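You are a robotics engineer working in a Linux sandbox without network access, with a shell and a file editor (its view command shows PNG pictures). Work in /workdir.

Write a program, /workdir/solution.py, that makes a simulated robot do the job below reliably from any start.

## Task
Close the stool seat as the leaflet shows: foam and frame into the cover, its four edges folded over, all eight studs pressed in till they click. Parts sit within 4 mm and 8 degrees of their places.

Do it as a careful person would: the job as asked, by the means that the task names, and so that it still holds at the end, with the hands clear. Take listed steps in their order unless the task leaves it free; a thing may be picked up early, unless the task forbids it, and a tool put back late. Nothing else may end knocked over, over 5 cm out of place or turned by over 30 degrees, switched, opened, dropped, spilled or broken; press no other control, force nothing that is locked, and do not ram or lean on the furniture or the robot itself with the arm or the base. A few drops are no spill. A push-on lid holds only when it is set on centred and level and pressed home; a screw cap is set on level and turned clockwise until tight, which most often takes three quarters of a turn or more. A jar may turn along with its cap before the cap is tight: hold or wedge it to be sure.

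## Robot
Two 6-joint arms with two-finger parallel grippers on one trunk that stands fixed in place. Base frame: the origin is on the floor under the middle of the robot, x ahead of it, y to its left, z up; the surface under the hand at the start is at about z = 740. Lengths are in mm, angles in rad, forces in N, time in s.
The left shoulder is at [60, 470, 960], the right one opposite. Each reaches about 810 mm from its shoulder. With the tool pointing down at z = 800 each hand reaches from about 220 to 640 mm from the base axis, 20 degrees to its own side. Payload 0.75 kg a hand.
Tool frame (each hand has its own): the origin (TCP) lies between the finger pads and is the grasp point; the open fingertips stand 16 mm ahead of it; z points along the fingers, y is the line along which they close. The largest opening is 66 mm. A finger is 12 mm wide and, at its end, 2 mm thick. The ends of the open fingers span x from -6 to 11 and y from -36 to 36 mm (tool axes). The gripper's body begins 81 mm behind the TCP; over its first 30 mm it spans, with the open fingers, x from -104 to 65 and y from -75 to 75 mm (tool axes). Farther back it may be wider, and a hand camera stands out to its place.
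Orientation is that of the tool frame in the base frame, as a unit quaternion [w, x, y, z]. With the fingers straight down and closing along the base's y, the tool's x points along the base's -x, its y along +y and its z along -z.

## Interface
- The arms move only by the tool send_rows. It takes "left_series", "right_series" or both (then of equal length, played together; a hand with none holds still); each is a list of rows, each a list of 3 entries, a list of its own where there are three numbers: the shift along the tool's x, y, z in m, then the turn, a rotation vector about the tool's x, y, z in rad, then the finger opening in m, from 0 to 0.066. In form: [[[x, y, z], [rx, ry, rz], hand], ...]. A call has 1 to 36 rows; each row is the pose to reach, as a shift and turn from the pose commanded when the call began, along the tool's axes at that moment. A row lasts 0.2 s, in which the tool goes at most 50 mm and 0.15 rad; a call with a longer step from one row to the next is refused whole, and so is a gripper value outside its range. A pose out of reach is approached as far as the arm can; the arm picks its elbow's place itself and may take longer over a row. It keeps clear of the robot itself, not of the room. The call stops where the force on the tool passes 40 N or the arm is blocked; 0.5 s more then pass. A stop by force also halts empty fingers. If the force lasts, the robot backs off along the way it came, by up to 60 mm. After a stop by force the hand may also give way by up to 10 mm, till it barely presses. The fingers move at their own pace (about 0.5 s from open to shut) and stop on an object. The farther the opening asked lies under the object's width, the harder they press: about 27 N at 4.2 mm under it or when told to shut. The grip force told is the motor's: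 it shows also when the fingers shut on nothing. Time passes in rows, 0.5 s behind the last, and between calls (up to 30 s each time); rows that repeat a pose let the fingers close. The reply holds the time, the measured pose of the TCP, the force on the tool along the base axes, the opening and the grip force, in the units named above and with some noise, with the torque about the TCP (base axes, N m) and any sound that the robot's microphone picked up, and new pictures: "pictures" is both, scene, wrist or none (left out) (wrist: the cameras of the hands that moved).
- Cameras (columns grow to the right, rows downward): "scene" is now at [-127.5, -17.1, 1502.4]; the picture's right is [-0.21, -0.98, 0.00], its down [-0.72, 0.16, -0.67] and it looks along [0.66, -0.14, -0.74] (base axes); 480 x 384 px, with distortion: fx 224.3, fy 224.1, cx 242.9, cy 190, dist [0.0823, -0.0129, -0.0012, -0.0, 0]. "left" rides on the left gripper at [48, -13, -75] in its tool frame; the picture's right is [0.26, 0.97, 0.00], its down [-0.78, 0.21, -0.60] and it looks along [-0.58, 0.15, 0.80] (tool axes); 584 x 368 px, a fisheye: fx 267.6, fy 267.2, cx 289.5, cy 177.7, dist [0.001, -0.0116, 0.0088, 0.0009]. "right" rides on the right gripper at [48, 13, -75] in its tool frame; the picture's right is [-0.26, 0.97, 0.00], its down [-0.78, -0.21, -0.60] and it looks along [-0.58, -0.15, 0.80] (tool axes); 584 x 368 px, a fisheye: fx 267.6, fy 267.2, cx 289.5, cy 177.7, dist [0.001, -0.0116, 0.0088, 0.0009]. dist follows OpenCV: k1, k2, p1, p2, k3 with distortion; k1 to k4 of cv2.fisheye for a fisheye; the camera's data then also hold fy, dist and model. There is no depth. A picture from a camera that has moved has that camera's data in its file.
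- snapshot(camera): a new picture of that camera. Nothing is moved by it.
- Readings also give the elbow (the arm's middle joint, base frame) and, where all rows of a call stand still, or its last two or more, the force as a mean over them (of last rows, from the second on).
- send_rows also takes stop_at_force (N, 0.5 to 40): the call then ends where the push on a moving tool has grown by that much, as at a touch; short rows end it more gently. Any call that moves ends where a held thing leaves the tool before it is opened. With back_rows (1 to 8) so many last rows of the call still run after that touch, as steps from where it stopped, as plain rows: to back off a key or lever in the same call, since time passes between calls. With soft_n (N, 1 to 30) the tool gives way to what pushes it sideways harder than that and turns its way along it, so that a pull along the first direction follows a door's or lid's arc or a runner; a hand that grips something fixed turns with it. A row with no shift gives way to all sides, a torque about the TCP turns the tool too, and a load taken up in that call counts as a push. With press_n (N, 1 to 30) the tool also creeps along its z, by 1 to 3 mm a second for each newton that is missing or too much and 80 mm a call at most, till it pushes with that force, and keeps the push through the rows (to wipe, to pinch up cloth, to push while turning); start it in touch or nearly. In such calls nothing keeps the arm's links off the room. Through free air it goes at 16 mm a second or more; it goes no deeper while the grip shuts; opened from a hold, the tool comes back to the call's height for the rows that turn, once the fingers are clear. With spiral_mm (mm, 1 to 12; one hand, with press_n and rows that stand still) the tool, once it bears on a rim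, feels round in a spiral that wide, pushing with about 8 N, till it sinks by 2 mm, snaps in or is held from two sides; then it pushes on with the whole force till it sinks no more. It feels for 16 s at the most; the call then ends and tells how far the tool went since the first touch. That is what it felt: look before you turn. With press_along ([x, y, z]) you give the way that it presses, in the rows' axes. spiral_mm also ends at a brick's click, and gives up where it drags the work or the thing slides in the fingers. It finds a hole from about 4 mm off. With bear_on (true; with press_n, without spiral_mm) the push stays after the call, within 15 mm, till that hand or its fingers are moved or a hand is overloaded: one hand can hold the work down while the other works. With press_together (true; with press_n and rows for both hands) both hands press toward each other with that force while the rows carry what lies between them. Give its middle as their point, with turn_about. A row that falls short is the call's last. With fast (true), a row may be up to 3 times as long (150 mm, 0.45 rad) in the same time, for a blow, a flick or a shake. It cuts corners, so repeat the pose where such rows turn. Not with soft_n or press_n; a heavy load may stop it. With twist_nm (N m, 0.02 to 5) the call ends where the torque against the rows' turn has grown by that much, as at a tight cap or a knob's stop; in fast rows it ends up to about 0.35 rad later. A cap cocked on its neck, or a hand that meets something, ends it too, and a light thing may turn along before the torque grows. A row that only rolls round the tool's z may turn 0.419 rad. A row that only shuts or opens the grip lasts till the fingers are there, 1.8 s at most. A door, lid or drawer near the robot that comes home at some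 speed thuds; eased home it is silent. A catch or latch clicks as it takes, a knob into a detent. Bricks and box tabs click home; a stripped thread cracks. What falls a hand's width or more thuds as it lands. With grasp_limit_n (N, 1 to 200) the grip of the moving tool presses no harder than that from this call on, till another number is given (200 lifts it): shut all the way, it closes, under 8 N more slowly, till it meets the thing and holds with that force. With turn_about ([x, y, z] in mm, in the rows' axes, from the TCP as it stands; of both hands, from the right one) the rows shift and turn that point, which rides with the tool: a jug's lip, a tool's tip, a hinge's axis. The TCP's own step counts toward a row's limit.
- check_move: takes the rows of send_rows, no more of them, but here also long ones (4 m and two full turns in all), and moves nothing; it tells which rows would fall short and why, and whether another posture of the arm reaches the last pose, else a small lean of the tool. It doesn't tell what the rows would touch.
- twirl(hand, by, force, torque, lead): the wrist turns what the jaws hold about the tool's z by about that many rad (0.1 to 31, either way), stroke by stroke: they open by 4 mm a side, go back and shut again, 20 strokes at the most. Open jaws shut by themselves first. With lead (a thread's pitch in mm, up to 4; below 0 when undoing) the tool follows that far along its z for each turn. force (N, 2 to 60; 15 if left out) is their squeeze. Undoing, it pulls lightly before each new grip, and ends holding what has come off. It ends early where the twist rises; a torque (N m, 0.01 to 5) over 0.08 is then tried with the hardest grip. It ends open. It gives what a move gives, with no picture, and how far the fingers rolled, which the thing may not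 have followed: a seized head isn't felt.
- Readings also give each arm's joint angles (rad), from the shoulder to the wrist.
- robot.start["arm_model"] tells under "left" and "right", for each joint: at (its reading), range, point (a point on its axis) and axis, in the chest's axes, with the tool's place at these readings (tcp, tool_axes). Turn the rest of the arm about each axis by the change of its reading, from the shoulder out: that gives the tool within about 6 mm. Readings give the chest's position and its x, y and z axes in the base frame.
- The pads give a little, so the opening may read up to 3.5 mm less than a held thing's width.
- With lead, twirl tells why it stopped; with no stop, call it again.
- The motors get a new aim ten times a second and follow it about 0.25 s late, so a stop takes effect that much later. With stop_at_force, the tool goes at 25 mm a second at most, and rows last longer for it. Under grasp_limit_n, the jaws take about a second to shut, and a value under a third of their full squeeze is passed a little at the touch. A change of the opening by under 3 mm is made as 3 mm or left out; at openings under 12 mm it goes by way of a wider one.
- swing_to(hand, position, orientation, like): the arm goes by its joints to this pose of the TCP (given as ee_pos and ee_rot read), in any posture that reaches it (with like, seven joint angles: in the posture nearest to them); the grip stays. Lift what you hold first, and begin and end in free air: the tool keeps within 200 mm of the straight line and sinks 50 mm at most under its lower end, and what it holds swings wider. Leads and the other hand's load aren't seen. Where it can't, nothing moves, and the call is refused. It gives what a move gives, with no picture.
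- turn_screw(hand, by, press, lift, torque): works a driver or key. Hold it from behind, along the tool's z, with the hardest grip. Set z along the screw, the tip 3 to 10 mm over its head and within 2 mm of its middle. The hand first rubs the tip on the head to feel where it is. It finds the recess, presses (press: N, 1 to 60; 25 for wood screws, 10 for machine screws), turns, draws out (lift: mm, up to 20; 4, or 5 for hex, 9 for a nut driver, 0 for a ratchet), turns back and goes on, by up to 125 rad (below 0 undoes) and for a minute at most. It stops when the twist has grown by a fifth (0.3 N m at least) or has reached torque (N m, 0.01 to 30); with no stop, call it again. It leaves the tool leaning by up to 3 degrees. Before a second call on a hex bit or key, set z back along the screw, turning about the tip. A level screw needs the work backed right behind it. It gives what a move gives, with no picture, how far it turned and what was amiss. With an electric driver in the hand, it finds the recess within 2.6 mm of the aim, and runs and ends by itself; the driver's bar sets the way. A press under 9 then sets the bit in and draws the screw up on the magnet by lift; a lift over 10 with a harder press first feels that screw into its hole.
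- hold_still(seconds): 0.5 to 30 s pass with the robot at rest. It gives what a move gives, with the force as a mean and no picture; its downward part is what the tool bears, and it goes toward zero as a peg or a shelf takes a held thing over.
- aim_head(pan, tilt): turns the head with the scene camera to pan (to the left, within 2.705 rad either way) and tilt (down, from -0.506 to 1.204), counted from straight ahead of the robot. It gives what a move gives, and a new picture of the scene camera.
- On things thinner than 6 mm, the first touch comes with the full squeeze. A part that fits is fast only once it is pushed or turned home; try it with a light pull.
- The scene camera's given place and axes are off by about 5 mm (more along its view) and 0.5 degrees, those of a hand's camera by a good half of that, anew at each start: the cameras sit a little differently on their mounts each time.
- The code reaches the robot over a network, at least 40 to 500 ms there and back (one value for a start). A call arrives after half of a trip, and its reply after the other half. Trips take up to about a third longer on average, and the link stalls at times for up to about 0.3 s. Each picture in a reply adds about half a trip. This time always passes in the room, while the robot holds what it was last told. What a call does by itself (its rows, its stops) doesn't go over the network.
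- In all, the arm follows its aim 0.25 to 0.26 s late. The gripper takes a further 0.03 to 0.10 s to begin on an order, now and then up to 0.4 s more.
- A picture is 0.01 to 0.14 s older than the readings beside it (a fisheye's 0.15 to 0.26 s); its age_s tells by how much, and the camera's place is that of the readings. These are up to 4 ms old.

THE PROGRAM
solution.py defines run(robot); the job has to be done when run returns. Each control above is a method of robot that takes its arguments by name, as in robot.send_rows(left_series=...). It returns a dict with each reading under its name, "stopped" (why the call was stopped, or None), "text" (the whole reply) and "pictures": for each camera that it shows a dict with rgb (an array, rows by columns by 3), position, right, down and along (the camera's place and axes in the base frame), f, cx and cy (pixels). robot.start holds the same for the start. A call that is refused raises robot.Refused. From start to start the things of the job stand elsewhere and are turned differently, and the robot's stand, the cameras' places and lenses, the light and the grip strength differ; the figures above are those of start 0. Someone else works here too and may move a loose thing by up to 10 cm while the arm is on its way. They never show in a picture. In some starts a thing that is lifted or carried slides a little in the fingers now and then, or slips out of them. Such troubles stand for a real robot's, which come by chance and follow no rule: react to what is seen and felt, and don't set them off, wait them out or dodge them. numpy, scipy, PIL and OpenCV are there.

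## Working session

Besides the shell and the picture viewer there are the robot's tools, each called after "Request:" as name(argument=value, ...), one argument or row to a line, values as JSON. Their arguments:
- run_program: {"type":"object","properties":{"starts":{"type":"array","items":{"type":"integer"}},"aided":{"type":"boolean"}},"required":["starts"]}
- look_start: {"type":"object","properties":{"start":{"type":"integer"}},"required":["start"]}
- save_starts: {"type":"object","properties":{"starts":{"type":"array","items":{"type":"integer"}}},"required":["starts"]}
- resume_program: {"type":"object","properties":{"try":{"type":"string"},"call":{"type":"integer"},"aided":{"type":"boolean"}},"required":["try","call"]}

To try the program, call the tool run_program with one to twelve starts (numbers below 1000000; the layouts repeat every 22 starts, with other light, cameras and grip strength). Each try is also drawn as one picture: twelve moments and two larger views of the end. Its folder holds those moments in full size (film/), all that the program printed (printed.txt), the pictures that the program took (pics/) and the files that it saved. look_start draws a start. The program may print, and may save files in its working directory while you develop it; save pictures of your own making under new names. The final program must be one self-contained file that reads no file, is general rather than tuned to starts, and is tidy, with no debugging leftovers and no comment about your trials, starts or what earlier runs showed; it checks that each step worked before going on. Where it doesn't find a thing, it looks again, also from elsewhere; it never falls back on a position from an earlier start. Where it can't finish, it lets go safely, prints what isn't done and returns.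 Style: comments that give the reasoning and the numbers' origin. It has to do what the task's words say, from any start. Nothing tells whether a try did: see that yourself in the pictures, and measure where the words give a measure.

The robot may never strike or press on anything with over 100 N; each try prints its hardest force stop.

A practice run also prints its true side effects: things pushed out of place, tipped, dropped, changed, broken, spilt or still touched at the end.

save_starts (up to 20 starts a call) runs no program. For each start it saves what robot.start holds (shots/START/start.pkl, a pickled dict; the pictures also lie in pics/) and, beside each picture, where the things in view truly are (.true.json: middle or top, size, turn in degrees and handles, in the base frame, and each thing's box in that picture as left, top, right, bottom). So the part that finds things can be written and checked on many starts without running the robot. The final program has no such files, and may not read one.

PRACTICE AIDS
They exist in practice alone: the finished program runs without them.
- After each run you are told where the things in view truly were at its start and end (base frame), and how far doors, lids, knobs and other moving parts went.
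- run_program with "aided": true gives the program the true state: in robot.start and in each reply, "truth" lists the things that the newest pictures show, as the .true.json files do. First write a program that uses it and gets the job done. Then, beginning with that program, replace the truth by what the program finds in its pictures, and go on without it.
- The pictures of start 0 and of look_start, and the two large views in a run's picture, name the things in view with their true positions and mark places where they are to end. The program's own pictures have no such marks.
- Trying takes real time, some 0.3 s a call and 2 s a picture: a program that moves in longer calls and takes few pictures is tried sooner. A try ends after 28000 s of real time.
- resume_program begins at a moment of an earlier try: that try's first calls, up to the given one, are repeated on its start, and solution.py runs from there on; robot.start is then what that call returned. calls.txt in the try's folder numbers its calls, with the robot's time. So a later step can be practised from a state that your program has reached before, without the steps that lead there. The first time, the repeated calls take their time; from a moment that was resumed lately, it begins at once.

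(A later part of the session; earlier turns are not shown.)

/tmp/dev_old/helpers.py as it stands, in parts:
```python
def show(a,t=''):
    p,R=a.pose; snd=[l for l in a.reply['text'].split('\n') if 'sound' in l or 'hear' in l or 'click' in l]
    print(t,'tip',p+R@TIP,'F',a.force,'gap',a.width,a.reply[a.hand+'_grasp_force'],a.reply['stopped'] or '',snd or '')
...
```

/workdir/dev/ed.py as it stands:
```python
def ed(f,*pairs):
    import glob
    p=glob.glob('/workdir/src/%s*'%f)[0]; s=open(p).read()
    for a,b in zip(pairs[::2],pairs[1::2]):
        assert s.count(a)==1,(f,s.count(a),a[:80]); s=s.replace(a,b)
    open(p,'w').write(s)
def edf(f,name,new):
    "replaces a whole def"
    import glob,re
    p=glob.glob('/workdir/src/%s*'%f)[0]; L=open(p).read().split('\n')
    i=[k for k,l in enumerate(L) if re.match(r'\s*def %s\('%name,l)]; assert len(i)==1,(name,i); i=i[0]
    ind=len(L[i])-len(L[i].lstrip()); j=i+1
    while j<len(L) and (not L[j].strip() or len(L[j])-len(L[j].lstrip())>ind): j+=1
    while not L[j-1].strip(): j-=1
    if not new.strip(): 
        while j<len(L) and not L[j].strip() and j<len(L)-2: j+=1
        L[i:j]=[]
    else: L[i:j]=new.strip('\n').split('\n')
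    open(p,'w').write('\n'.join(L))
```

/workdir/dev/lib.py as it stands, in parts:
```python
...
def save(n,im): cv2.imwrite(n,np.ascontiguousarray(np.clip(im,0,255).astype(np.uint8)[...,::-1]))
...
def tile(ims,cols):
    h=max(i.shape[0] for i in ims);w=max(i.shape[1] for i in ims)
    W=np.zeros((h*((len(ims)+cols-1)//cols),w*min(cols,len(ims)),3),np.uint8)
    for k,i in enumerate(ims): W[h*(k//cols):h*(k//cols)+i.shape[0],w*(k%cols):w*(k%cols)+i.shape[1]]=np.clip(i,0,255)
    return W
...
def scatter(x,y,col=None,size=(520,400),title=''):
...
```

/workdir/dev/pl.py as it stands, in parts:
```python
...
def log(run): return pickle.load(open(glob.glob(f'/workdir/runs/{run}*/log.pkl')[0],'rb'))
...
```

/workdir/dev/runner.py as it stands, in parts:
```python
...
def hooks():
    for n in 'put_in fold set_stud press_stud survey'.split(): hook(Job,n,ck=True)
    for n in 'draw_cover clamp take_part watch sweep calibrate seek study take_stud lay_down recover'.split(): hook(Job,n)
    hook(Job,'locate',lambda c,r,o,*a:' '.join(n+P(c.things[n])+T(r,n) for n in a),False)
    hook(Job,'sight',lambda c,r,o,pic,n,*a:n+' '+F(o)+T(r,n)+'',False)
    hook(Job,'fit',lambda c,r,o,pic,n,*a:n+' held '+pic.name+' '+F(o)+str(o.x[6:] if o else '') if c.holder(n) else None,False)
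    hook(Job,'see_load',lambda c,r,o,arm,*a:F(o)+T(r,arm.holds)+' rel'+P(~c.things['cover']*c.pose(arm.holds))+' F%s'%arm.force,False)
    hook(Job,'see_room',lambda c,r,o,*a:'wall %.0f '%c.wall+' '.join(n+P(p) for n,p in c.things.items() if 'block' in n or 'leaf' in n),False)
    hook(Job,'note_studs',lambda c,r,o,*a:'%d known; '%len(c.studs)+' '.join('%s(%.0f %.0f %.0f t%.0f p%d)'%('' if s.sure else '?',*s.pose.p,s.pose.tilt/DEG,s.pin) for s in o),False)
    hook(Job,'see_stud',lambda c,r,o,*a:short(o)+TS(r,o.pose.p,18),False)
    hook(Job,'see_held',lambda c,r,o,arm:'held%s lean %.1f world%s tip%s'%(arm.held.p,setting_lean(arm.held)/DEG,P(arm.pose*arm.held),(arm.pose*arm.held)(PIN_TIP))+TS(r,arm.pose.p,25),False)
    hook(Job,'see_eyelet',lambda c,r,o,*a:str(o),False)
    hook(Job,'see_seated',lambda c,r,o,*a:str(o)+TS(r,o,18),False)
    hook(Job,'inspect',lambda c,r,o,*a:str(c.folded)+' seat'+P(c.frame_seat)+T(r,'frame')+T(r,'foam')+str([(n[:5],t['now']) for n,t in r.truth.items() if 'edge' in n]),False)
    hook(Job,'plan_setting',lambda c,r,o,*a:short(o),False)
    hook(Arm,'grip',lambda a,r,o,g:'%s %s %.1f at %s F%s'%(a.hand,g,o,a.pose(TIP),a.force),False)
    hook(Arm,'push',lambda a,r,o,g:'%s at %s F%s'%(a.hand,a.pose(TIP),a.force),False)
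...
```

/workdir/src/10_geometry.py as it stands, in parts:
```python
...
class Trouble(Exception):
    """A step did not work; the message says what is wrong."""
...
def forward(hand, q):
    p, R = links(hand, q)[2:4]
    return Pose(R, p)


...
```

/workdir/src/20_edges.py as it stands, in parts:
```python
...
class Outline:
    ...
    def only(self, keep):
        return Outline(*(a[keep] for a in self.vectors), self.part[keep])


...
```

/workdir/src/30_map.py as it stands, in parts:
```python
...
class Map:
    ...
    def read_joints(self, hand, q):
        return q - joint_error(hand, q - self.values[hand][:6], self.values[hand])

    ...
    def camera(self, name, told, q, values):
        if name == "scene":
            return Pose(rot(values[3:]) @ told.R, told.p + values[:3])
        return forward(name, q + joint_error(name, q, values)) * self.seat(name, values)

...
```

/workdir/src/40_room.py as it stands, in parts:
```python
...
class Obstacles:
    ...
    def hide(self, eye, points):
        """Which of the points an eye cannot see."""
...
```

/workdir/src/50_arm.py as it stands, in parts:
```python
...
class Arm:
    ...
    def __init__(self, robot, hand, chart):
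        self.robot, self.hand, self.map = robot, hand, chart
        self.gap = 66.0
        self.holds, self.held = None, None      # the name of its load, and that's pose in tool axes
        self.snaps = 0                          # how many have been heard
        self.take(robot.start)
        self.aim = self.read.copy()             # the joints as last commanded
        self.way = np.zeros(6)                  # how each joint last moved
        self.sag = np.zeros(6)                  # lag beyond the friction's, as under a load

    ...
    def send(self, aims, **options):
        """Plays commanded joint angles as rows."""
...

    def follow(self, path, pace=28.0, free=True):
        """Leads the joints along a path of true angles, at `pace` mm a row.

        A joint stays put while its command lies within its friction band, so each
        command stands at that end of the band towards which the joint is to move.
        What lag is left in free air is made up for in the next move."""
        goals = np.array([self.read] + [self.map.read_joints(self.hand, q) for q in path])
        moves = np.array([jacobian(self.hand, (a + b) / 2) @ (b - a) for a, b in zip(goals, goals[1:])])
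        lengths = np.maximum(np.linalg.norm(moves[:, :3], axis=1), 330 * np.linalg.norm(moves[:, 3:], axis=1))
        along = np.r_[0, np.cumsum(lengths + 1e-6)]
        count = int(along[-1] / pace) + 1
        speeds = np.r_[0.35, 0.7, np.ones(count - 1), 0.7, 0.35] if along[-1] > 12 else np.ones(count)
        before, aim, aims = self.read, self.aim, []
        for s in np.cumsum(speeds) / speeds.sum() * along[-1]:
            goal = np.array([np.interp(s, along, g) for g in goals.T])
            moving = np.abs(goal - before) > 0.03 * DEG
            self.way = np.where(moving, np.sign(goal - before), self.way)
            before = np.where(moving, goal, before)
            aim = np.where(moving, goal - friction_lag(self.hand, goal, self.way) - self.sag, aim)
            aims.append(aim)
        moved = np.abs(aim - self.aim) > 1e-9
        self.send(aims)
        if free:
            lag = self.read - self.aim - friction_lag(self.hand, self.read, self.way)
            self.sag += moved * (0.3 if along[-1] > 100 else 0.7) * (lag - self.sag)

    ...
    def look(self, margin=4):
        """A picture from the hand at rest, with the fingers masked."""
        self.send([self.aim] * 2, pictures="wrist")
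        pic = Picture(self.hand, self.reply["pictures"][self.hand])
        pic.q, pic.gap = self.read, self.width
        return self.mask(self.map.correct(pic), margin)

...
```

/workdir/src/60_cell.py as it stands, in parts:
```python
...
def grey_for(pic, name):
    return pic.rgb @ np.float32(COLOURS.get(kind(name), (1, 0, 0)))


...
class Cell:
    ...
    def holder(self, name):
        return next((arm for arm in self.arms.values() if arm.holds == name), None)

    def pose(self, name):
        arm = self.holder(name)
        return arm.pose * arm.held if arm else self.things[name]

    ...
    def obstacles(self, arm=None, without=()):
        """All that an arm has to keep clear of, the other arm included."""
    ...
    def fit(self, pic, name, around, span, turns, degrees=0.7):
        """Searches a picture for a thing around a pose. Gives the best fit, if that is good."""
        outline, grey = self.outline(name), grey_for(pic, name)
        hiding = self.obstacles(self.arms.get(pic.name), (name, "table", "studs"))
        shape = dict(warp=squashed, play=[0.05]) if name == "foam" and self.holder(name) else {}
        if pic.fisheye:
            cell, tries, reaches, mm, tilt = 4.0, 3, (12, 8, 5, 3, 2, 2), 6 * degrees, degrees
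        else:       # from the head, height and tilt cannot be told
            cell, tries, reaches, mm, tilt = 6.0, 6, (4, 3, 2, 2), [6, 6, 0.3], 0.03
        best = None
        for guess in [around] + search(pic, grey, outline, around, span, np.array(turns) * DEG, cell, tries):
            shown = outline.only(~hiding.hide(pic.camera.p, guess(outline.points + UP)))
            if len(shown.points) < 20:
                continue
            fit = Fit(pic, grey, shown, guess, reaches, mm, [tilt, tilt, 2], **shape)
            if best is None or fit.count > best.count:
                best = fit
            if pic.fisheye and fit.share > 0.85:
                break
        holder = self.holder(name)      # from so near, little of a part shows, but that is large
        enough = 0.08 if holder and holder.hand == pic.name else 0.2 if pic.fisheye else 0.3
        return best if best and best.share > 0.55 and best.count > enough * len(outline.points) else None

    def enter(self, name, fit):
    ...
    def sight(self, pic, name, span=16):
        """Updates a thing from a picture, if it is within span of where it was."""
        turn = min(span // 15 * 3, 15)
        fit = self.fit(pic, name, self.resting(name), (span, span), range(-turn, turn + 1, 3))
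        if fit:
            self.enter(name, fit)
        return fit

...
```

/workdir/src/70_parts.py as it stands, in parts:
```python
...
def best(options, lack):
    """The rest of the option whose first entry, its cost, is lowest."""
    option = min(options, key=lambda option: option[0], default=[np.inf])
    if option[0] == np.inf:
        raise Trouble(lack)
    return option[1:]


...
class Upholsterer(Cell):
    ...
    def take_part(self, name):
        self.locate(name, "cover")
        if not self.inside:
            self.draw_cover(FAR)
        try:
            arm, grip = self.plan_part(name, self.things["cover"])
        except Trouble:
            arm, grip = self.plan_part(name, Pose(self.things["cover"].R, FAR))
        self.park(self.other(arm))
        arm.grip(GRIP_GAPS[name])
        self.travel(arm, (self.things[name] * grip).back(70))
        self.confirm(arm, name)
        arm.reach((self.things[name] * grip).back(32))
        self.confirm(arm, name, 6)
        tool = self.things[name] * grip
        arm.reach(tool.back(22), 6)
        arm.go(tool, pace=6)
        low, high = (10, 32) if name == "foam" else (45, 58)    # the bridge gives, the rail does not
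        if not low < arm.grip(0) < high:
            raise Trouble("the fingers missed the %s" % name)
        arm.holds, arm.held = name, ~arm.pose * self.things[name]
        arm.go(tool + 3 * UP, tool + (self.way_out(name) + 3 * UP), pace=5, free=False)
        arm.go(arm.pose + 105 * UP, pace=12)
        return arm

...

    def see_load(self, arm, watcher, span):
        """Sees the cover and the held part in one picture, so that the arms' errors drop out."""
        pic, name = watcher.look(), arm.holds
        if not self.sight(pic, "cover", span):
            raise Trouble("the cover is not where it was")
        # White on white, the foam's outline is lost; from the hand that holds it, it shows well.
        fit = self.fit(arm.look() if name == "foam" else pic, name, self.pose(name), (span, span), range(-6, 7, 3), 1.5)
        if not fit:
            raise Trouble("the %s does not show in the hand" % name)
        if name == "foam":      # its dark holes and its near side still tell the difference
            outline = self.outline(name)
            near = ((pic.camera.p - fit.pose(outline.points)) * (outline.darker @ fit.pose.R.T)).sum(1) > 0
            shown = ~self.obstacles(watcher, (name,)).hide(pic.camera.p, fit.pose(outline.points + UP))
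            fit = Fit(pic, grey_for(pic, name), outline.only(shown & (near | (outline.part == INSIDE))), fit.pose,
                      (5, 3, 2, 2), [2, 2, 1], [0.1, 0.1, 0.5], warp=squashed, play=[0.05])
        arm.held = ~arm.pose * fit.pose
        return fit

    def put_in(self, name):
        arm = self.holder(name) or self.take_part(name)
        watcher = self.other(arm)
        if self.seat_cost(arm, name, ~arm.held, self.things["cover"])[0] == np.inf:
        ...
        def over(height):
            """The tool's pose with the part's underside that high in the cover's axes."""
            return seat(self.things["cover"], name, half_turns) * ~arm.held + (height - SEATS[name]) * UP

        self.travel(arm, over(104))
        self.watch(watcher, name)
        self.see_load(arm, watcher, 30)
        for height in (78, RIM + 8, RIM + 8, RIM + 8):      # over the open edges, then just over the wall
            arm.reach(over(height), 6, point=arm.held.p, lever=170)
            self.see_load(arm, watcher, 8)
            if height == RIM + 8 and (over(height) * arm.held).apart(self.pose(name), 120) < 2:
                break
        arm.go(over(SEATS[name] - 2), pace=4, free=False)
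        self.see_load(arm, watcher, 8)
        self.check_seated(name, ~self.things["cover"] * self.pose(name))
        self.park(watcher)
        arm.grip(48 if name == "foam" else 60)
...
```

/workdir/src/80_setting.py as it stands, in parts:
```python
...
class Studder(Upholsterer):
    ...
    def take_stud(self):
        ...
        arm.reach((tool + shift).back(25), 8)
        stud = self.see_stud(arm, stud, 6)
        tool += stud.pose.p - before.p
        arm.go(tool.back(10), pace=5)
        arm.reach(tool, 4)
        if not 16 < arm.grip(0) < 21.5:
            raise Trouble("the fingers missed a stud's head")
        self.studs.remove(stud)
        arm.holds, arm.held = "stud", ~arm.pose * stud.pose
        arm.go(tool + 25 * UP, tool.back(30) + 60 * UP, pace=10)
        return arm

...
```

```bash
cd /workdir/dev; cat > t1.py <<'E'
from pl import *
rows=[]; hold=[]
for run in ('041','043','044','045'):
    L=log(run)
    for h in SIDE:
        E=[(i,e) for i,e in enumerate(L) if h+'_series' in e['args'] and i+1<len(L)]
        S=[(read_joints(e['reply'],h),L[i+1]['aims'][h],e) for i,e in E]
        last=np.zeros(6)
        for (q0,a0,e0),(q1,a1,e1) in zip(S,S[1:]):
            da,dq=(a1-a0)/DEG,(q1-q0)/DEG; n=len(e1['args'][h+'_series'])
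            if np.abs(da).max()<1e-6: hold.append(np.r_[dq,np.linalg.norm(forward(h,q1).p-forward(h,q0).p),len(e0['args'][h+'_series'])])
            elif n<=2:
                for j in range(6): rows.append((j,da[j],dq[j],last[j]))
            last=np.where(np.abs(da)>1e-6,np.sign(da),last)
R=np.array(rows); H=np.array(hold)
print('hold: rms dq',H[:,:6].std(0),'mm',np.percentile(H[:,6],[50,75,90,99]),'after short',np.percentile(H[H[:,7]<=2,6],[50,75,90]))
ims=[]
for j in range(6):
    r=R[R[:,0]==j]; r=r[np.abs(r[:,2])<1.2]; same=np.sign(r[:,1])==r[:,3]; z=r[:,1]==0
    print(j,'same dir: err rms %.3f n%d'%((r[same,2]-r[same,1]).std(),same.sum()),'uncommanded rms %.3f n%d'%(r[z,2].std(),z.sum()))
    ims.append(scatter(r[:,1],r[:,2],same,title='joint %d'%j))
save('../view/a.png',tile(ims,3))
E
python3 t1.py
```

```text
hold: rms dq [0.08 0.14 0.18 0.15 0.14 0.43] mm [0.56 0.96 2.72 3.6 ] after short [0.57 0.93 1.46]
0 same dir: err rms 0.114 n11 uncommanded rms 0.072 n22
1 same dir: err rms 0.130 n29 uncommanded rms 0.155 n12
2 same dir: err rms 0.257 n27 uncommanded rms 0.152 n8
3 same dir: err rms 0.229 n32 uncommanded rms 0.146 n9
4 same dir: err rms 0.288 n16 uncommanded rms 0.229 n8
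5 same dir: err rms 0.255 n30 uncommanded rms 0.130 n8
```

```bash
cd /workdir; python3 - <<'E'
import sys; sys.path.insert(0,'dev')
from ed import *
edf('70','see_load','''
    def see_load(self, arm, watcher, span):
        """Sees the cover and the held part in one picture, so that the arms' errors drop out."""
        pic = watcher.look()
        if not self.sight(pic, "cover", span):
            raise Trouble("the cover is not where it was")
        if arm.holds == "frame":
            fit = self.fit(pic, "frame", self.pose("frame"), (span, span), range(-6, 7, 3), 1.5)
            if not fit:
                raise Trouble("the frame does not show in the hand")
        else:
            # White on white, only the foam's holes and its near side show. That will
            # do, since it can slide and tip between the fingers but not move across them.
            foam, outline = arm.pose * arm.gripped, self.outline("foam")
            near = (((~foam)(pic.camera.p) - outline.points) * outline.darker).sum(1) > 0
            shown = ~self.obstacles(watcher, ("foam",)).hide(pic.camera.p, foam(outline.points + UP))
            fit = Fit(pic, grey_for(pic, "foam"), outline.only(shown & (near | (outline.part == INSIDE))), foam,
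                      (10, 6, 4, 2, 2), [1.5, 3, 3], [3, 0.4, 0.4], warp=squashed, play=[0.03])
        arm.held = ~arm.pose * fit.pose
        return fit
''')
ed('70','''        arm.holds, arm.held = name, ~arm.pose * self.things[name]
''','''        arm.carry(name, self.things[name])
''','point=arm.held.p, lever=170)','point=arm.held.p, within=1.3, lever=110)')
ed('80','''        arm.holds, arm.held = "stud", ~arm.pose * stud.pose
''','''        arm.carry("stud", stud.pose)
''')
ed('50','''        self.holds, self.held = None, None      # the name of its load, and that's pose in tool axes
''','''        self.holds = None                       # the name of its load
        self.gripped = self.held = None         # the load's pose in tool axes, at first and now
''','''    def follow(self''','''    def carry(self, name, pose):
        self.holds = name
        self.gripped = self.held = ~self.pose * pose

    def follow(self''','''        self.send(aims)
        if free:''','''        self.send(aims + [aim] * (along[-1] < 60))      # a row more lets it come to rest
        if free:''')
ed('60','''        holder = self.holder(name)      # from so near, little of a part shows, but that is large
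        enough = 0.08 if holder and holder.hand == pic.name else 0.2 if pic.fisheye else 0.3
        return best if best and best.share > 0.55 and best.count > enough * len(outline.points) else None
''','''        enough = (0.2 if pic.fisheye else 0.3) * len(outline.points)
        return best if best and best.share > 0.6 and best.count > enough else None
''','''        shape = dict(warp=squashed, play=[0.05]) if name == "foam" and self.holder(name) else {}
''','',', **shape)',')')
E
```

```text
(no output)
```

Request:
resume_program(
  try="041_start3",
  call=56,
  aided=true,
)

```text
start 3: the program ran to its end; ended at 139 s after 1 calls; force stops 0; side effects: none; picture: runs/046_start3/film.png
truly, at the start (base frame, mm): sewn seat cover middle [394.0, -57.0, 764.0], turned -101.0 degrees; cored foam cushion middle [360.0, 262.0, 760.0], turned -4.0 degrees; webbed stool frame middle [344.0, -415.0, 750.0], turned -2.0 degrees; seat stud middle [689.0, 220.0, 754.0], turned -39.0 degrees; seat stud middle [613.0, 215.0, 754.0], turned -160.0 degrees; seat stud middle [614.0, 292.0, 754.0], turned -133.0 degrees; seat stud middle [554.0, 158.0, 754.0], turned -42.0 degrees; seat stud middle [692.0, -342.0, 754.0], turned 0.0 degrees; seat stud middle [621.0, -356.0, 754.0], turned -108.0 degrees; seat stud middle [606.0, -290.0, 754.0], turned -31.0 degrees; right cover edge middle [365.0, -215.0, 790.0], turned to 132.0 degrees (shut 0.0, open 140.0); notched rail middle [418.0, 785.0, 764.0], turned -90.0 degrees; front cover edge middle [251.0, -30.0, 790.0], turned to 132.0 degrees (shut 0.0, open 140.0); back cover edge middle [537.0, -84.0, 790.0], turned to 132.0 degrees (shut 0.0, open 140.0); long cleat middle [353.0, 872.0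, 746.0], turned -90.0 degrees; stud block middle [546.0, -360.0, 752.0], turned -90.0 degrees
truly, at the end (base frame, mm): sewn seat cover middle [394.0, -57.0, 764.0], turned -101.0 degrees; cored foam cushion middle [360.0, 262.0, 760.0], turned -4.0 degrees; webbed stool frame middle [344.0, -415.0, 750.0], turned -2.0 degrees; seat stud middle [689.0, 220.0, 754.0], turned -39.0 degrees; seat stud middle [613.0, 215.0, 754.0], turned -160.0 degrees; seat stud middle [614.0, 292.0, 754.0], turned -133.0 degrees; seat stud middle [554.0, 158.0, 754.0], turned -42.0 degrees; seat stud middle [692.0, -342.0, 754.0], turned 0.0 degrees; seat stud middle [621.0, -356.0, 754.0], turned -108.0 degrees; seat stud middle [606.0, -290.0, 754.0], turned -31.0 degrees; stud block middle [546.0, 300.0, 752.0], turned -90.0 degrees; stud block middle [546.0, -360.0, 752.0], turned -90.0 degrees; back cover edge middle [537.0, -84.0, 790.0], turned to 132.0 degrees (shut 0.0, open 140.0); leaflet middle [729.0, -29.0, 873.0], turned -94.0 degrees; right cover edge middle [365.0, -215.0, 790.0], turned to 132.0 degrees (shut 0.0, open 140.0); left cover edge middle [424.0, 101.0, 790.0], turned to 132.0 degrees (shut 0.0, open 140.0)
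truly, parts that move: right cover edge turns from 0 (shut) to 140 (open) degrees: 132 at the start, 132 to 132 on the way, 132 at the end; front cover edge turns from 0 (shut) to 140 (open) degrees: 132 at the start, 132 to 132 on the way, 132 at the end; back cover edge turns from 0 (shut) to 140 (open) degrees: 132 at the start, 132 to 132 on the way, 132 at the end; left cover edge turns from 0 (shut) to 140 (open) degrees: 132 at the start, 132 to 132 on the way, 132 at the end
Traceback (most recent call last):
  File "/workdir/src/70_parts.py", line 79, in draw_cover
    self.park(self.other(arm))
    ~~~~~~~~~^^^^^^^^^^^^^^^^^
  File "/workdir/src/60_cell.py", line 170, in park
    self.travel(arm, tool)
    ~~~~~~~~~~~^^^^^^^^^^^
  File "/workdir/src/60_cell.py", line 144, in travel
    return arm.follow([q for a, b in zip(route, route[1:]) for q in np.linspace(a, b, 9)[1:]], 32)
           ~~~~~~~~~~^^^^^^^^^^^^^^^^^^^^^^^^^^^^^^^^^^^^^^^^^^^^^^^^^^^^^^^^^^^^^^^^^^^^^^^^^^^^^
  File "/workdir/src/50_arm.py", line 120, in follow
    self.send(aims + [aim] * (along[-1] < 60))      # a row more lets it come to rest
                     ~~~~~~^~~~~~~~~~~~~~~~~~
TypeError: can't multiply sequence by non-int of type 'numpy.bool'
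calls 57 pics 1 real 1 s cpu 1
```

```bash
cd /workdir; cut -c1-250 runs/046_start3/trace.txt | grep -v -e 'checkpoint' -e 'grip -> [a-z]* 66' -e 'fit -> ' | tail -n +12
```

```text
(no output)
```

```bash
cd /workdir; wc -l src/*.py dev/*.py; cat src/10_geometry.py src/20_edges.py
```

```text
   225 src/10_geometry.py
   151 src/20_edges.py
    77 src/25_shapes.py
    94 src/27_studs.py
   119 src/30_map.py
    90 src/40_room.py
   180 src/50_arm.py
   441 src/60_cell.py
   280 src/70_parts.py
   312 src/80_setting.py
    65 src/90_job.py
    19 dev/ed.py
     5 dev/exp.py
    24 dev/lib.py
    36 dev/pl.py
    89 dev/runner.py
    13 dev/sheet.py
    22 dev/t1.py
  2242 total
import itertools

import cv2
import numpy as np
from scipy.ndimage import gaussian_filter1d
from scipy.optimize import nnls
from scipy.spatial.distance import cdist
from scipy.spatial.transform import Rotation

DEG = np.pi / 180
TABLE = 740.0
UP = np.array([0.0, 0.0, 1.0])


class Trouble(Exception):
    """A step did not work; the message says what is wrong."""


# ---------------------------------------------------------------- geometry

def rot_y(a):
    c, s = np.cos(a), np.sin(a)
    return np.array([[c, 0, s], [0, 1, 0], [-s, 0, c]])


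def rot_z(a):
    c, s = np.cos(a), np.sin(a)
    return np.array([[c, -s, 0], [s, c, 0], [0, 0, 1]])


def rot(vector):
    return cv2.Rodrigues(np.asarray(vector, float))[0]


def rot_vector(R):
    return Rotation.from_matrix(R).as_rotvec()


def unit(v):
    return v / (np.linalg.norm(v, axis=-1, keepdims=True) + 1e-12)


def wrap(a, period=2 * np.pi):
    return (a + period / 2) % period - period / 2


def heading(a):
    return np.array([np.cos(a), np.sin(a), 0.0])


def bearing(v):
    return np.arctan2(v[1], v[0])


def grid(*axes):
    return np.stack(np.meshgrid(*axes, indexing="ij"), -1).reshape(-1, len(axes))


def tool_axes(azimuth, lean=0.0):
    """Tool closing level and across the azimuth, its tips leant that way.

    With a positive lean the hand camera is on the low side of the hand."""
    return rot_z(azimuth) @ rot_y(np.pi - lean)


class Pose:
    """Axes R and origin p. pose(points) and pose * other carry into the outer frame."""

    def __init__(self, R=np.eye(3), p=(0, 0, 0)):
        self.R, self.p = R, np.array(p, float)

    def __call__(self, points):
        return np.asarray(points, float) @ self.R.T + self.p

    def __mul__(self, other):
        return Pose(self.R @ other.R, self(other.p))

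    def __invert__(self):
        return Pose(self.R.T, -self.p @ self.R)

    def __add__(self, shift):
        return Pose(self.R, self.p + shift)

    def back(self, distance):
        return self + -distance * self.R[:, 2]

    def toward(self, other, share):
        turn = rot(rot_vector(other.R @ self.R.T) * share)
        return Pose(turn @ self.R, self.p + (other.p - self.p) * share)

    def apart(self, other, lever):
        """The distance to another pose; a turn counts as the shift at a lever's end."""
        return np.linalg.norm(np.r_[other.p - self.p, lever * rot_vector(other.R @ self.R.T)])

    @property
    def yaw(self):
        return bearing(self.R[:, 0])

    @property
    def tilt(self):
        return np.arccos(np.clip(self.R[2, 2], -1, 1))


def level(x, y, yaw, z=TABLE):
    return Pose(rot_z(yaw), (x, y, z))


def pinned(R, point, place):
    """The pose with axes R that has a point of its own at a place."""
    return Pose(R, place - R @ point)


# The arm, as robot.start["arm_model"] and the readings give it: base yaw,
# shoulder, elbow and a roll-pitch-roll wrist. The left arm's yaw and rolls
# count the other way round.
SIDE = {"right": 1, "left": -1}
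UPPER_ARM, UPPER_BEND = np.hypot(300, 59.55), np.arctan2(59.55, 300)
FOREARM, HAND = 300.0, 199.7


def shoulder(hand):
    return np.array([60.0, -470.0 * SIDE[hand], 960.0])


def links(hand, q):
    """Elbow, wrist, TCP, tool axes and the six joint axes."""
    s = SIDE[hand]
    base = rot_z(s * q[0])
    elbow = shoulder(hand) + base @ rot_y(q[1] + UPPER_BEND)[:, 2] * UPPER_ARM
    forearm = base @ rot_y(q[1] + q[2])
    wrist = elbow + forearm[:, 2] * FOREARM
    rolled = forearm @ rot_z(s * q[3])
    R = rolled @ rot_y(q[4]) @ rot_z(s * q[5])
    axes = np.array([s * UP, base[:, 1], base[:, 1], s * forearm[:, 2],
                     rolled[:, 1], s * R[:, 2]])
    return elbow, wrist, wrist + R[:, 2] * HAND, R, axes


def forward(hand, q):
    p, R = links(hand, q)[2:4]
    return Pose(R, p)


def jacobian(hand, q):
    """Shift of the TCP (mm) and turn (rad) for each joint, 6 x 6."""
    elbow, wrist, p, _, axes = links(hand, q)
    pivots = np.array([shoulder(hand)] * 2 + [elbow] + [wrist] * 3)
    return np.vstack([np.cross(axes, p - pivots).T, axes.T])


def inverse(hand, tool):
    """Joint angles with the elbow up and the wrist bent down, or None."""
    s = SIDE[hand]
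    w = tool.p - tool.R[:, 2] * HAND - shoulder(hand)
    d = np.linalg.norm(w)
    if not 100 < d < UPPER_ARM + FOREARM - 0.5:
        return None
    yaw, slope = np.arctan2(w[1], w[0]), np.arccos(w[2] / d)
    upper = slope - np.arccos((UPPER_ARM**2 + d * d - FOREARM**2) / (2 * UPPER_ARM * d))
    fore = slope + np.arccos((FOREARM**2 + d * d - UPPER_ARM**2) / (2 * FOREARM * d))
    M = (rot_z(yaw) @ rot_y(fore)).T @ tool.R
    return np.array([s * yaw, upper - UPPER_BEND, fore - upper + UPPER_BEND,
                     s * np.arctan2(M[1, 2], M[0, 2]), np.arccos(np.clip(M[2, 2], -1, 1)),
                     s * np.arctan2(M[2, 1], -M[2, 0])])


def read_joints(reply, hand):
    """The joint readings (0.09 degree steps), refined by the finer TCP reading."""
    q = np.delete(np.array(reply[hand + "_joint angles"], float), 2)
    J = jacobian(hand, q)[:3]
    miss = np.array(reply[hand + "_ee_pos"]) - forward(hand, q).p
    return q + J.T @ np.linalg.solve(J @ J.T + 1e4 * np.eye(3), miss)


def sample(image, uv, how=cv2.INTER_LINEAR):
    """The grey image at pixel positions uv (..., 2); 0 outside it."""
    count = uv.size // 2
    rows = np.zeros((count // 256 + 1, 256, 2), np.float32)     # remap takes no long lists
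    rows.reshape(-1, 2)[:count] = uv.reshape(-1, 2)
    return cv2.remap(image, rows, None, how).ravel()[:count].reshape(uv.shape[:-1])


class Picture:
    """A picture with its lens and its camera's pose."""

    def __init__(self, name, data):
        self.name = name
        self.rgb = np.asarray(data["rgb"], np.float32)
        # The grey studs are dark in this; shadows keep their colour and stay lighter.
        self.vivid = self.rgb.max(2) + np.ptp(self.rgb, axis=2)
        self.fisheye = data["model"] == "fisheye"
        self.f = np.array([data["f"], data["fy"]])
        self.c = np.array([data["cx"], data["cy"]])
        self.k = np.array(data["dist"], float)
        u, _, v = np.linalg.svd(np.array([data["right"], data["down"], data["along"]]).T)
        self.camera = self.told = Pose(u @ v, data["position"])
        self.q = self.gap = None                            # of the hand that took it
        self.free = np.ones(self.rgb.shape[:2], np.uint8)   # 0 where the robot hides the room

    def pixels(self, X):
        """Pixels of points given in the camera's axes."""
        k = self.k
        if self.fisheye:
            r = np.hypot(X[..., 0], X[..., 1]) + 1e-9
            t = np.minimum(np.arctan2(r, X[..., 2]), 1.5)
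            scale = t * np.polyval([k[3], k[2], k[1], k[0], 1], t * t) / r
            return X[..., :2] * scale[..., None] * self.f + self.c
        xy = X[..., :2] / np.maximum(X[..., 2:], 1.0)
        x, y = xy[..., 0], xy[..., 1]
        r2 = np.minimum(x * x + y * y, 4.0)
        m = 1 + r2 * (k[0] + r2 * (k[1] + r2 * k[4]))
        return np.stack([x * m + 2 * k[2] * x * y + k[3] * (r2 + 2 * x * x),
                         y * m + k[2] * (r2 + 2 * y * y) + 2 * k[3] * x * y], -1) * self.f + self.c

    def project(self, X):
        return self.pixels((~self.camera)(X))

    def scale(self, X):
        """Pixels for a millimetre at these points."""
        return self.f[0] / np.linalg.norm(X - self.camera.p, axis=-1)

    def shows(self, X):
        return sample(self.free, self.project(X), cv2.INTER_NEAREST) > 0


# ---------------------------------------------------------------- fitting outlines to pictures

class Outline:
    """Points on the edges of a thing: place, tangent, the way to the darker side, the
    normal of the face that has to be seen for the edge to count, and a part's number."""

    def __init__(self, points, tangents, darker, normals, part=-1):
        self.points, self.tangents, self.darker, self.normals = self.vectors = [
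            np.broadcast_to(np.asarray(a, float), np.shape(points))
            for a in (points, tangents, darker, normals)]
        self.part = np.broadcast_to(part, len(points))

    def moved(self, pose):
        return Outline(pose(self.points), *(a @ pose.R.T for a in self.vectors[1:]), self.part)

    def only(self, keep):
        return Outline(*(a[keep] for a in self.vectors), self.part[keep])


def joined(outlines, part=None):
    outlines = list(outlines)
    return Outline(*(np.vstack(a) for a in zip(*(o.vectors for o in outlines))),
                   np.concatenate([o.part for o in outlines]) if part is None else part)


def quarter(k):
    return Pose(rot_z(k * np.pi / 2))


def line(a, b, darker, normal=UP, step=6.0, inset=3.0):
    a, b = np.array(a, float), np.array(b, float)
    length = np.linalg.norm(b - a)
    s = np.linspace(inset, length - inset, max(2, int(length / step)))
    return Outline(a + s[:, None] * unit(b - a), unit(b - a), darker, normal)


def rectangle(half, z, darker, inset, normal=UP):
    """darker is +1 for outside and -1 for inside; the normal is that of the side at +x."""
    return joined(line([half[k % 2], -half[1 - k % 2], z], [half[k % 2], half[1 - k % 2], z],
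                       [darker, 0, 0], normal, inset=inset).moved(quarter(k)) for k in range(4))


def hole(centre, radius, count, normal=UP):
    out = np.array([heading(a) for a in np.arange(count) * 2 * np.pi / count])
    return Outline(out * radius + centre, np.cross(UP, out), -out, normal)


def find_edges(pic, grey, outline, reach, free):
    """Looks across each point of an outline (camera axes) for the step to darker.

    Gives which points are in view, which have a step, its pixel and the way across."""
    X = outline.points
    uv = pic.pixels(X)
    along = unit(pic.pixels(X + 0.5 * outline.tangents) - uv)
    across = np.stack([-along[:, 1], along[:, 0]], 1)
    across *= np.sign(((pic.pixels(X + 0.5 * outline.darker) - uv) * across).sum(1))[:, None]
    s = np.arange(-reach - 2, reach + 2.01, 0.5)
    grid = uv[:, None] + s[:, None] * across[:, None]
    profile = sum(sample(grey, grid + k * along[:, None]) for k in (-1, 0, 1)) / 3
    open_view = sample(free, grid, cv2.INTER_NEAREST) > 0
    fall = -2 * gaussian_filter1d(profile, 1.6, axis=1, order=1) * open_view
    fall[:, :3] = fall[:, -3:] = 0
    n = np.arange(len(X))
    i = (fall * np.exp(-0.5 * (s / reach) ** 2)).argmax(1)
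    for _ in range(3):                      # from the weighted peak to the true one
        i = np.clip(i, 1, len(s) - 2)
        i = i + (fall[n, i + 1] > fall[n, i]) - 1 * (fall[n, i - 1] > fall[n, i])
    i = np.clip(i, 1, len(s) - 2)
    a, b, c = fall[n, i - 1], fall[n, i], fall[n, i + 1]
    offset = s[i] + 0.25 * (a - c) / np.minimum(a - 2 * b + c, -1e-6)
    seen = open_view[:, len(s) // 2] & ((unit(X) * outline.normals).sum(1) < -0.12)
    # The grain gives slopes of 1 to 2 grey levels a pixel; real edges give over 10.
    found = seen & (b > 5) & (a > 0) & (c > 0) & (np.abs(offset) <= reach)
    return seen, found, uv + across * offset[:, None], across


class Fit:
    """Fits the pose of an outline to a picture's edges, within shrinking reaches (px).

    It may be off the expected pose by so many mm along and degrees about its own axes.
    A warp (points, part, *values) may also change its shape, by values of the sizes in `play`.
    One more number takes up the glare, by which bright faces look up to 0.5 px too large."""

    def __init__(self, pic, grey, outline, expected, reaches, mm, degrees,
                 free=None, start=None, warp=None, play=()):
        free = pic.free if free is None else free
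        origin = ~pic.camera * expected
        spread = np.r_[np.broadcast_to(mm, 3), np.broadcast_to(degrees, 3) * DEG, 0.3, play]

        def pose(x):
            return origin * Pose(rot(x[3:6]), x[:3])

        def points(x):
            return pose(x)(warp(outline.points, outline.part, *x[7:]) if warp else outline.points)

        def misses(x):
            return (((pic.pixels(points(x)) - uv) * across).sum(1) + x[6])[found]

        x = np.zeros(len(spread)) if start is None else start
        for reach in reaches:
            now = Outline(points(x), *outline.moved(pose(x)).vectors[1:])
            seen, found, uv, across = find_edges(pic, grey, now, reach, free)
            scatter = max(0.25, reach / 6)
            for _ in range(3):
                r = misses(x)
                J = np.array([misses(x + 1e-3 * e) - r for e in np.diag(spread)]).T / 1e-3
                w = 1 / (scatter**2 + r * r)                # Cauchy weights
                x = x - spread * np.linalg.solve(J.T * w @ J + np.eye(len(x)), J.T @ (w * r) + x / spread)
        self.x, self.surprise = x, ((x / spread) ** 2).sum()
        self.relative, self.pose = pose(x), pic.camera * pose(x)
        self.points, self.part, self.uv, self.across = points(x), outline.part, uv, across
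        self.seen, self.good = seen, found.copy()
        self.good[found] = np.abs(misses(x)) < 0.8
        self.count = int(self.good.sum())
        self.share = self.count / max(seen.sum(), 1)


def search(pic, grey, outline, around, span, turns, cell, best):
    """The likeliest poses of an outline within span (x, y) of a pose, in that pose's plane.

    The picture is laid out as top views, one for each height in the outline, and
    the fall in brightness across the outline is summed for every place and turn."""
    pad = int(np.abs(outline.points[:, :2]).max() * 1.42 / cell) + 2
    nx, ny = (2 * int(s / cell) + 1 for s in span)
    xs, ys = (cell * (np.arange(n + 2 * pad) - pad - n // 2) for n in (nx, ny))
    grey = cv2.GaussianBlur(grey, (0, 0), 1.5 if pic.fisheye else 0.5)
    levels = np.round(outline.points[:, 2] / 5) * 5
    falls = {}
    for z in np.unique(levels):
        uv = pic.project(around(grid(xs, ys, [z]))).reshape(len(xs), len(ys), 2)
        free = cv2.erode(sample(pic.free, uv, cv2.INTER_NEAREST), np.ones((3, 3), np.uint8))
        fall = -np.array(np.gradient(sample(grey, uv)))
        fall *= free / (np.hypot(*fall) + 12)       # all clear edges count alike
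        falls[z] = [cv2.GaussianBlur(f, (0, 0), 0.9) for f in fall]
    scores = np.zeros((len(turns), nx, ny), np.float32)
    for score, turn in zip(scores, turns):
        turned = outline.moved(Pose(rot_z(turn)))
        cells = np.round(turned.points[:, :2] / cell).astype(int) + pad
        ways = unit(turned.darker[:, :2]).astype(np.float32)
        for (i, j), way, z in zip(cells[::2], ways[::2], levels[::2]):
            for k in (0, 1):
                score += way[k] * falls[z][k][i:i + nx, j:j + ny]
    poses = []
    for _ in range(best):
        k, i, j = np.unravel_index(scores.argmax(), scores.shape)
        poses.append(around * level(xs[i + pad], ys[j + pad], turns[k], 0))
        scores[np.abs(wrap(turns - turns[k], np.pi)) < 7 * DEG,
               max(i - 3, 0):i + 4, max(j - 3, 0):j + 4] = -1e9
    return poses
```

```bash
cd /workdir; cat src/25_shapes.py src/27_studs.py
```

```text
# ---------------------------------------------------------------- the parts
# All sizes are measured in the hand cameras' pictures. A part's own x runs along
# its longer side, and its origin lies under its middle.

RIM = 49.0                      # height of the cover's wall, where the edges hinge
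HINGE = (141.0, 126.0)          # of the short (0, 2) and the long edges (1, 3)
OPEN = 134 * DEG                # an edge as it lies at first
SEATS = {"foam": 4.0, "frame": 44.0}    # the heights at which they lie in the cover
FRAME_TOP, SEAT_TOP = 64.0, 68.0        # the frame's upper face, and a folded edge's
WINDOW = (81.0, 71.0)           # half the frame's opening; the webbing is at its bottom
SIZES = {"foam": (135, 120, 40), "frame": (136, 121, 20), "block": (90, 20, 24)}
HOLES = np.array([(x * a, y * b, 0.0) for x, y in ((70, 102), (117, 58)) for b in (1, -1) for a in (1, -1)])
OUT = np.array([1.0, 0.0, 0.0])
INSIDE = 4                      # the part number of what is not outline; the edges have 0 to 3

FOAM = joined([rectangle(SIZES["foam"], 40, 1, 14), joined([hole([x, 0, 40], 23, 32) for x in (37, -37)], INSIDE)])
FRAME_MIDDLE = joined([rectangle(WINDOW, 20, -1, 8)] + [hole(c + 20 * UP, 3.4, 8) for c in HOLES], INSIDE)
FRAME = joined([rectangle(SIZES["frame"], 20, 1, 10), FRAME_MIDDLE])
BLOCK = rectangle(SIZES["block"], 24, 1, 3)
# The leaflet is an A3 board that leans back by 30 degrees; its origin is under its front edge.
LEAFLET = joined([line([2, -210, 4], [2, 210, 4], -OUT, step=12),
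                  line([150, -210, 261], [150, 210, 261], OUT, step=12),
                  line([2, 210, 4], [150, 210, 261], [0, 1, 0], step=14),
                  line([2, -210, 4], [150, -210, 261], [0, -1, 0], step=14)])
OUTLINES = {"foam": FOAM, "frame": FRAME, "block": BLOCK, "leaflet": LEAFLET}
# Weights of red, green and blue: wood is red against the table, but less blue than the cover.
COLOURS = {"cover": (0.33, 0, 0.67), "block": (1.2, 0, -0.8)}


def frame_shifted(points, part, x, y, turn):
    return np.where((part == INSIDE)[:, None], level(x, y, turn, 0)(points), points)


def squashed(points, part, share):
    return points * [1 - share, 1, 1]


def edge_outline(k, folded):
    """Cover edge k: it rises 14 mm from the hinge, then runs 41.5 mm inward."""
    half, spacing = ((84.7, 58), (99.8, 70))[k % 2]
    if folded:      # its upper face with the eyelets' dark rings, and its fold against the table
        z = SEAT_TOP - RIM
        parts = [line([-39, -half, z], [-39, half, z], -OUT, step=8),
                 line([-1, -half - 22, z - 0.7], [-1, half + 22, z - 0.7], OUT, -OUT, step=10)]
        parts += [hole([-24, s * spacing, z + 0.2], 7.25, 16) for s in (1, -1)]
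    else:           # its lower face with the mitres and the eyelets' holes
        parts = [line([-41.5, -half, 13.9], [-41.5, half, 13.9], -OUT, -UP)]
        for s in (1, -1):
            parts += [line([-41.5, s * half, 13.9], [-15.5, s * (half + 26), 13.9], [-1, s, 0], -UP, 4),
                      hole([-26.4, s * spacing, 13.9], 4.9, 10, -UP)]
    return joined(parts, k).moved(quarter(k) * Pose(rot_y(0 if folded else OPEN), [HINGE[k % 2], 0, RIM]))


def finger_outline(gap):
    """The three edges by which the hand camera sees each fingertip, in tool axes."""
    parts = []
    for s in (1, -1):
        far, near, outer = ([x, s * (gap / 2 + y), 16] for x, y in ((-1.7, 0), (7.8, 0), (7.8, 2.3)))
        parts += [line(far, np.add(far, [-10.7, s * 2.9, -30]), [0, s, 0], -UP, 2.6, 4.5),
                  line(far, near, [0, s, -0.2], -UP, 1.5, 1.5),
                  line(outer, np.add(outer, [5.2, s * 10.5, -25]), [-1, 0, -0.5], -UP, 2.2, 4)]
    return joined(parts)


def finger_hulls(gap):
    """Corners of each finger's blade and of its root, in tool axes."""
    blade = [(x, y, 16) for x in (-1.7, 7.8) for y in (0, 2.3)]
    heel = [(x, y, -44) for x in (-23.2, 20.3) for y in (5.9, 27.4)]
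    root = [(x, y, z) for x in (-24, 26) for y in (6, 44) for z in (-42, -74)]
    return [(np.array(hull, float) + [0, gap / 2, 0]) * [1, s, 1]
            for hull in (blade + heel, root) for s in (1, -1)]


TIP = np.array([3.0, 0.0, 16.0])        # midway between the fingertips' ends, in tool axes
PINCH = np.array([3.0, 0.0, 12.0])      # where they take a stud's head


# ---------------------------------------------------------------- seeing studs
# A stud's origin is the middle of its head, and its pin points along its -z.

def turned_shape(profile):
    return np.array([r * heading(a) + z * UP for r, z in profile for a in np.arange(36) * 10 * DEG])


STUD_HEAD = turned_shape([(8.5, 7), (10, 4.4), (10, -5.2)])
STUD_PIN = turned_shape([(3.1, -5.2), (2.9, -18.7), (1.6, -21)])
STUD_BALLS = np.array([(0, 0, 0.5, 10.5), (0, 0, -12, 3.5), (0, 0, -18, 3.5)])
PIN_TIP = np.array([0.0, 0.0, -21.0])
SUNK = SEAT_TOP + 6.0           # the origin's height in the cover, with the head on the eyelet
# How a stud can rest (tilt, its origin's height): on its pin, on pin and rim, on its side, on its head.
RESTS = ((0, 21.0), (62, 11.3), (90, 10.0), (180, 7.0))
RING = np.array([heading(a)[:2] for a in np.arange(12) * 30 * DEG])


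def silhouette(pic, stud):
    """The outline of a stud, in its own axes, as the picture's camera sees it."""
    shapes = STUD_HEAD, STUD_PIN
    pixels = [pic.project(stud(shape)).astype(np.float32) for shape in shapes]
    rings = [cv2.convexHull(uv, returnPoints=False)[:, 0] for uv in pixels]
    parts = []
    for k, (shape, uv, ring) in enumerate(zip(shapes, pixels, rings)):
        closed = np.r_[ring, ring[0]]
        along = np.r_[0, np.cumsum(np.linalg.norm(np.diff(uv[closed], axis=0), axis=1))]
        s = np.linspace(0, along[-1], (40, 24)[k], endpoint=False)
        points, ahead, behind = (np.array([np.interp(s + d, along, c, period=along[-1])
                                           for c in shape[closed].T]).T for d in (0, 0.7, -0.7))
        part = Outline(points, unit(ahead - behind), unit(shape.mean(0) - points),
                       unit((~stud)(pic.camera.p)), k)
        other = pixels[1 - k][rings[1 - k]]         # where head and pin overlap there is no edge
        parts.append(part.only(np.array([cv2.pointPolygonTest(other, (float(u), float(v)), True) < -1.5
                                         for u, v in pic.project(stud(points))])))
    return joined(parts)


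def fit_stud(pic, stud, mm, degrees, reach=4.0, pin=True):
    """Fits a stud whose outline is within reach (mm) of the expected one.

    A stud in full view scores about 45; shadows and corners stay under 20."""
    px = pic.scale(stud.p)
    around = np.median(sample(pic.vivid, pic.project(stud.p) + 15 * px * RING))
    grey = pic.vivid * np.clip(150 / (around + 1), 1, 4)        # dim places count alike
    fit = None
    for reaches in (np.maximum(np.array([1, 0.7, 0.4, 0]) * reach * px, 2), (2, 2)):
        outline = silhouette(pic, fit.pose if fit else stud)    # it changes with the pose
        fit = Fit(pic, grey, outline.only(pin | (outline.part == 0)), stud, reaches, mm, degrees,
                  start=fit.x if fit else None)
    fit.score = fit.count - 0.5 * (fit.seen.sum() - fit.count) - fit.surprise
    return fit


def dark_spots(pic, points):
    """Those points at which the picture has a dark disc of a head's size, best first.

    Each comes with the share of its rim that steps up to a brighter surround."""
    uv, rim = pic.project(points)[:, None], 10 * pic.scale(points)[:, None, None] * RING
    light = np.log(cv2.GaussianBlur(pic.vivid, (0, 0), 0.7) + 3)
    inside = sample(light, uv + 0.75 * rim)
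    step = sample(light, uv + 1.35 * rim) - np.maximum(inside, np.sort(inside, 1)[:, -3:-2])
    shares = (np.tanh(step / 0.3) * sample(pic.free, uv + 1.35 * rim, cv2.INTER_NEAREST)).mean(1)
    points, shares = points[shares > 0.4], shares[shares > 0.4]
    while len(shares):
        best = shares.argmax()
        yield points[best], shares[best]
        others = np.linalg.norm(points - points[best], axis=1) > 13
        points, shares = points[others], shares[others]


def along_ray(pic, stud, spot):
    """The stud, moved at its height to where the camera sees the spot."""
    ray = spot - pic.camera.p
    return Pose(stud.R, pic.camera.p + ray * (stud.p[2] - pic.camera.p[2]) / ray[2])


def make_out_stud(pic, spot, floor):
    """The best fit of a stud to a dark spot, among the ways in which it can rest."""
    def pin_shade(stud):
        uv, px = pic.project(stud(np.outer([0, -13, -16, -19], UP))), pic.scale(stud.p)
        aside = 6 * px * unit(uv[-1] - uv[0])[::-1] * [-1, 1]
        left, middle, right = (sample(pic.vivid, uv + k * aside) for k in (-1, 0, 1))
        return (np.minimum(left, right) - middle)[np.linalg.norm(uv - uv[0], axis=1) > 11.5 * px].sum()

    fits = []
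    for tilt, height in RESTS:
        # Where no pin shows, the first turn wins: the pin points away behind the head.
        turns = bearing(pic.camera.p - spot) + np.arange(24 if 0 < tilt < 180 else 1) * 15 * DEG
        stud = max((along_ray(pic, Pose(rot_z(turn) @ rot_y(tilt * DEG), (floor + height) * UP), spot)
                    for turn in turns), key=pin_shade)
        fits.append(fit_stud(pic, stud, 4, [12 if len(turns) > 1 else 3, 3, 0.01]))
    return max(fits, key=lambda fit: fit.score)
```

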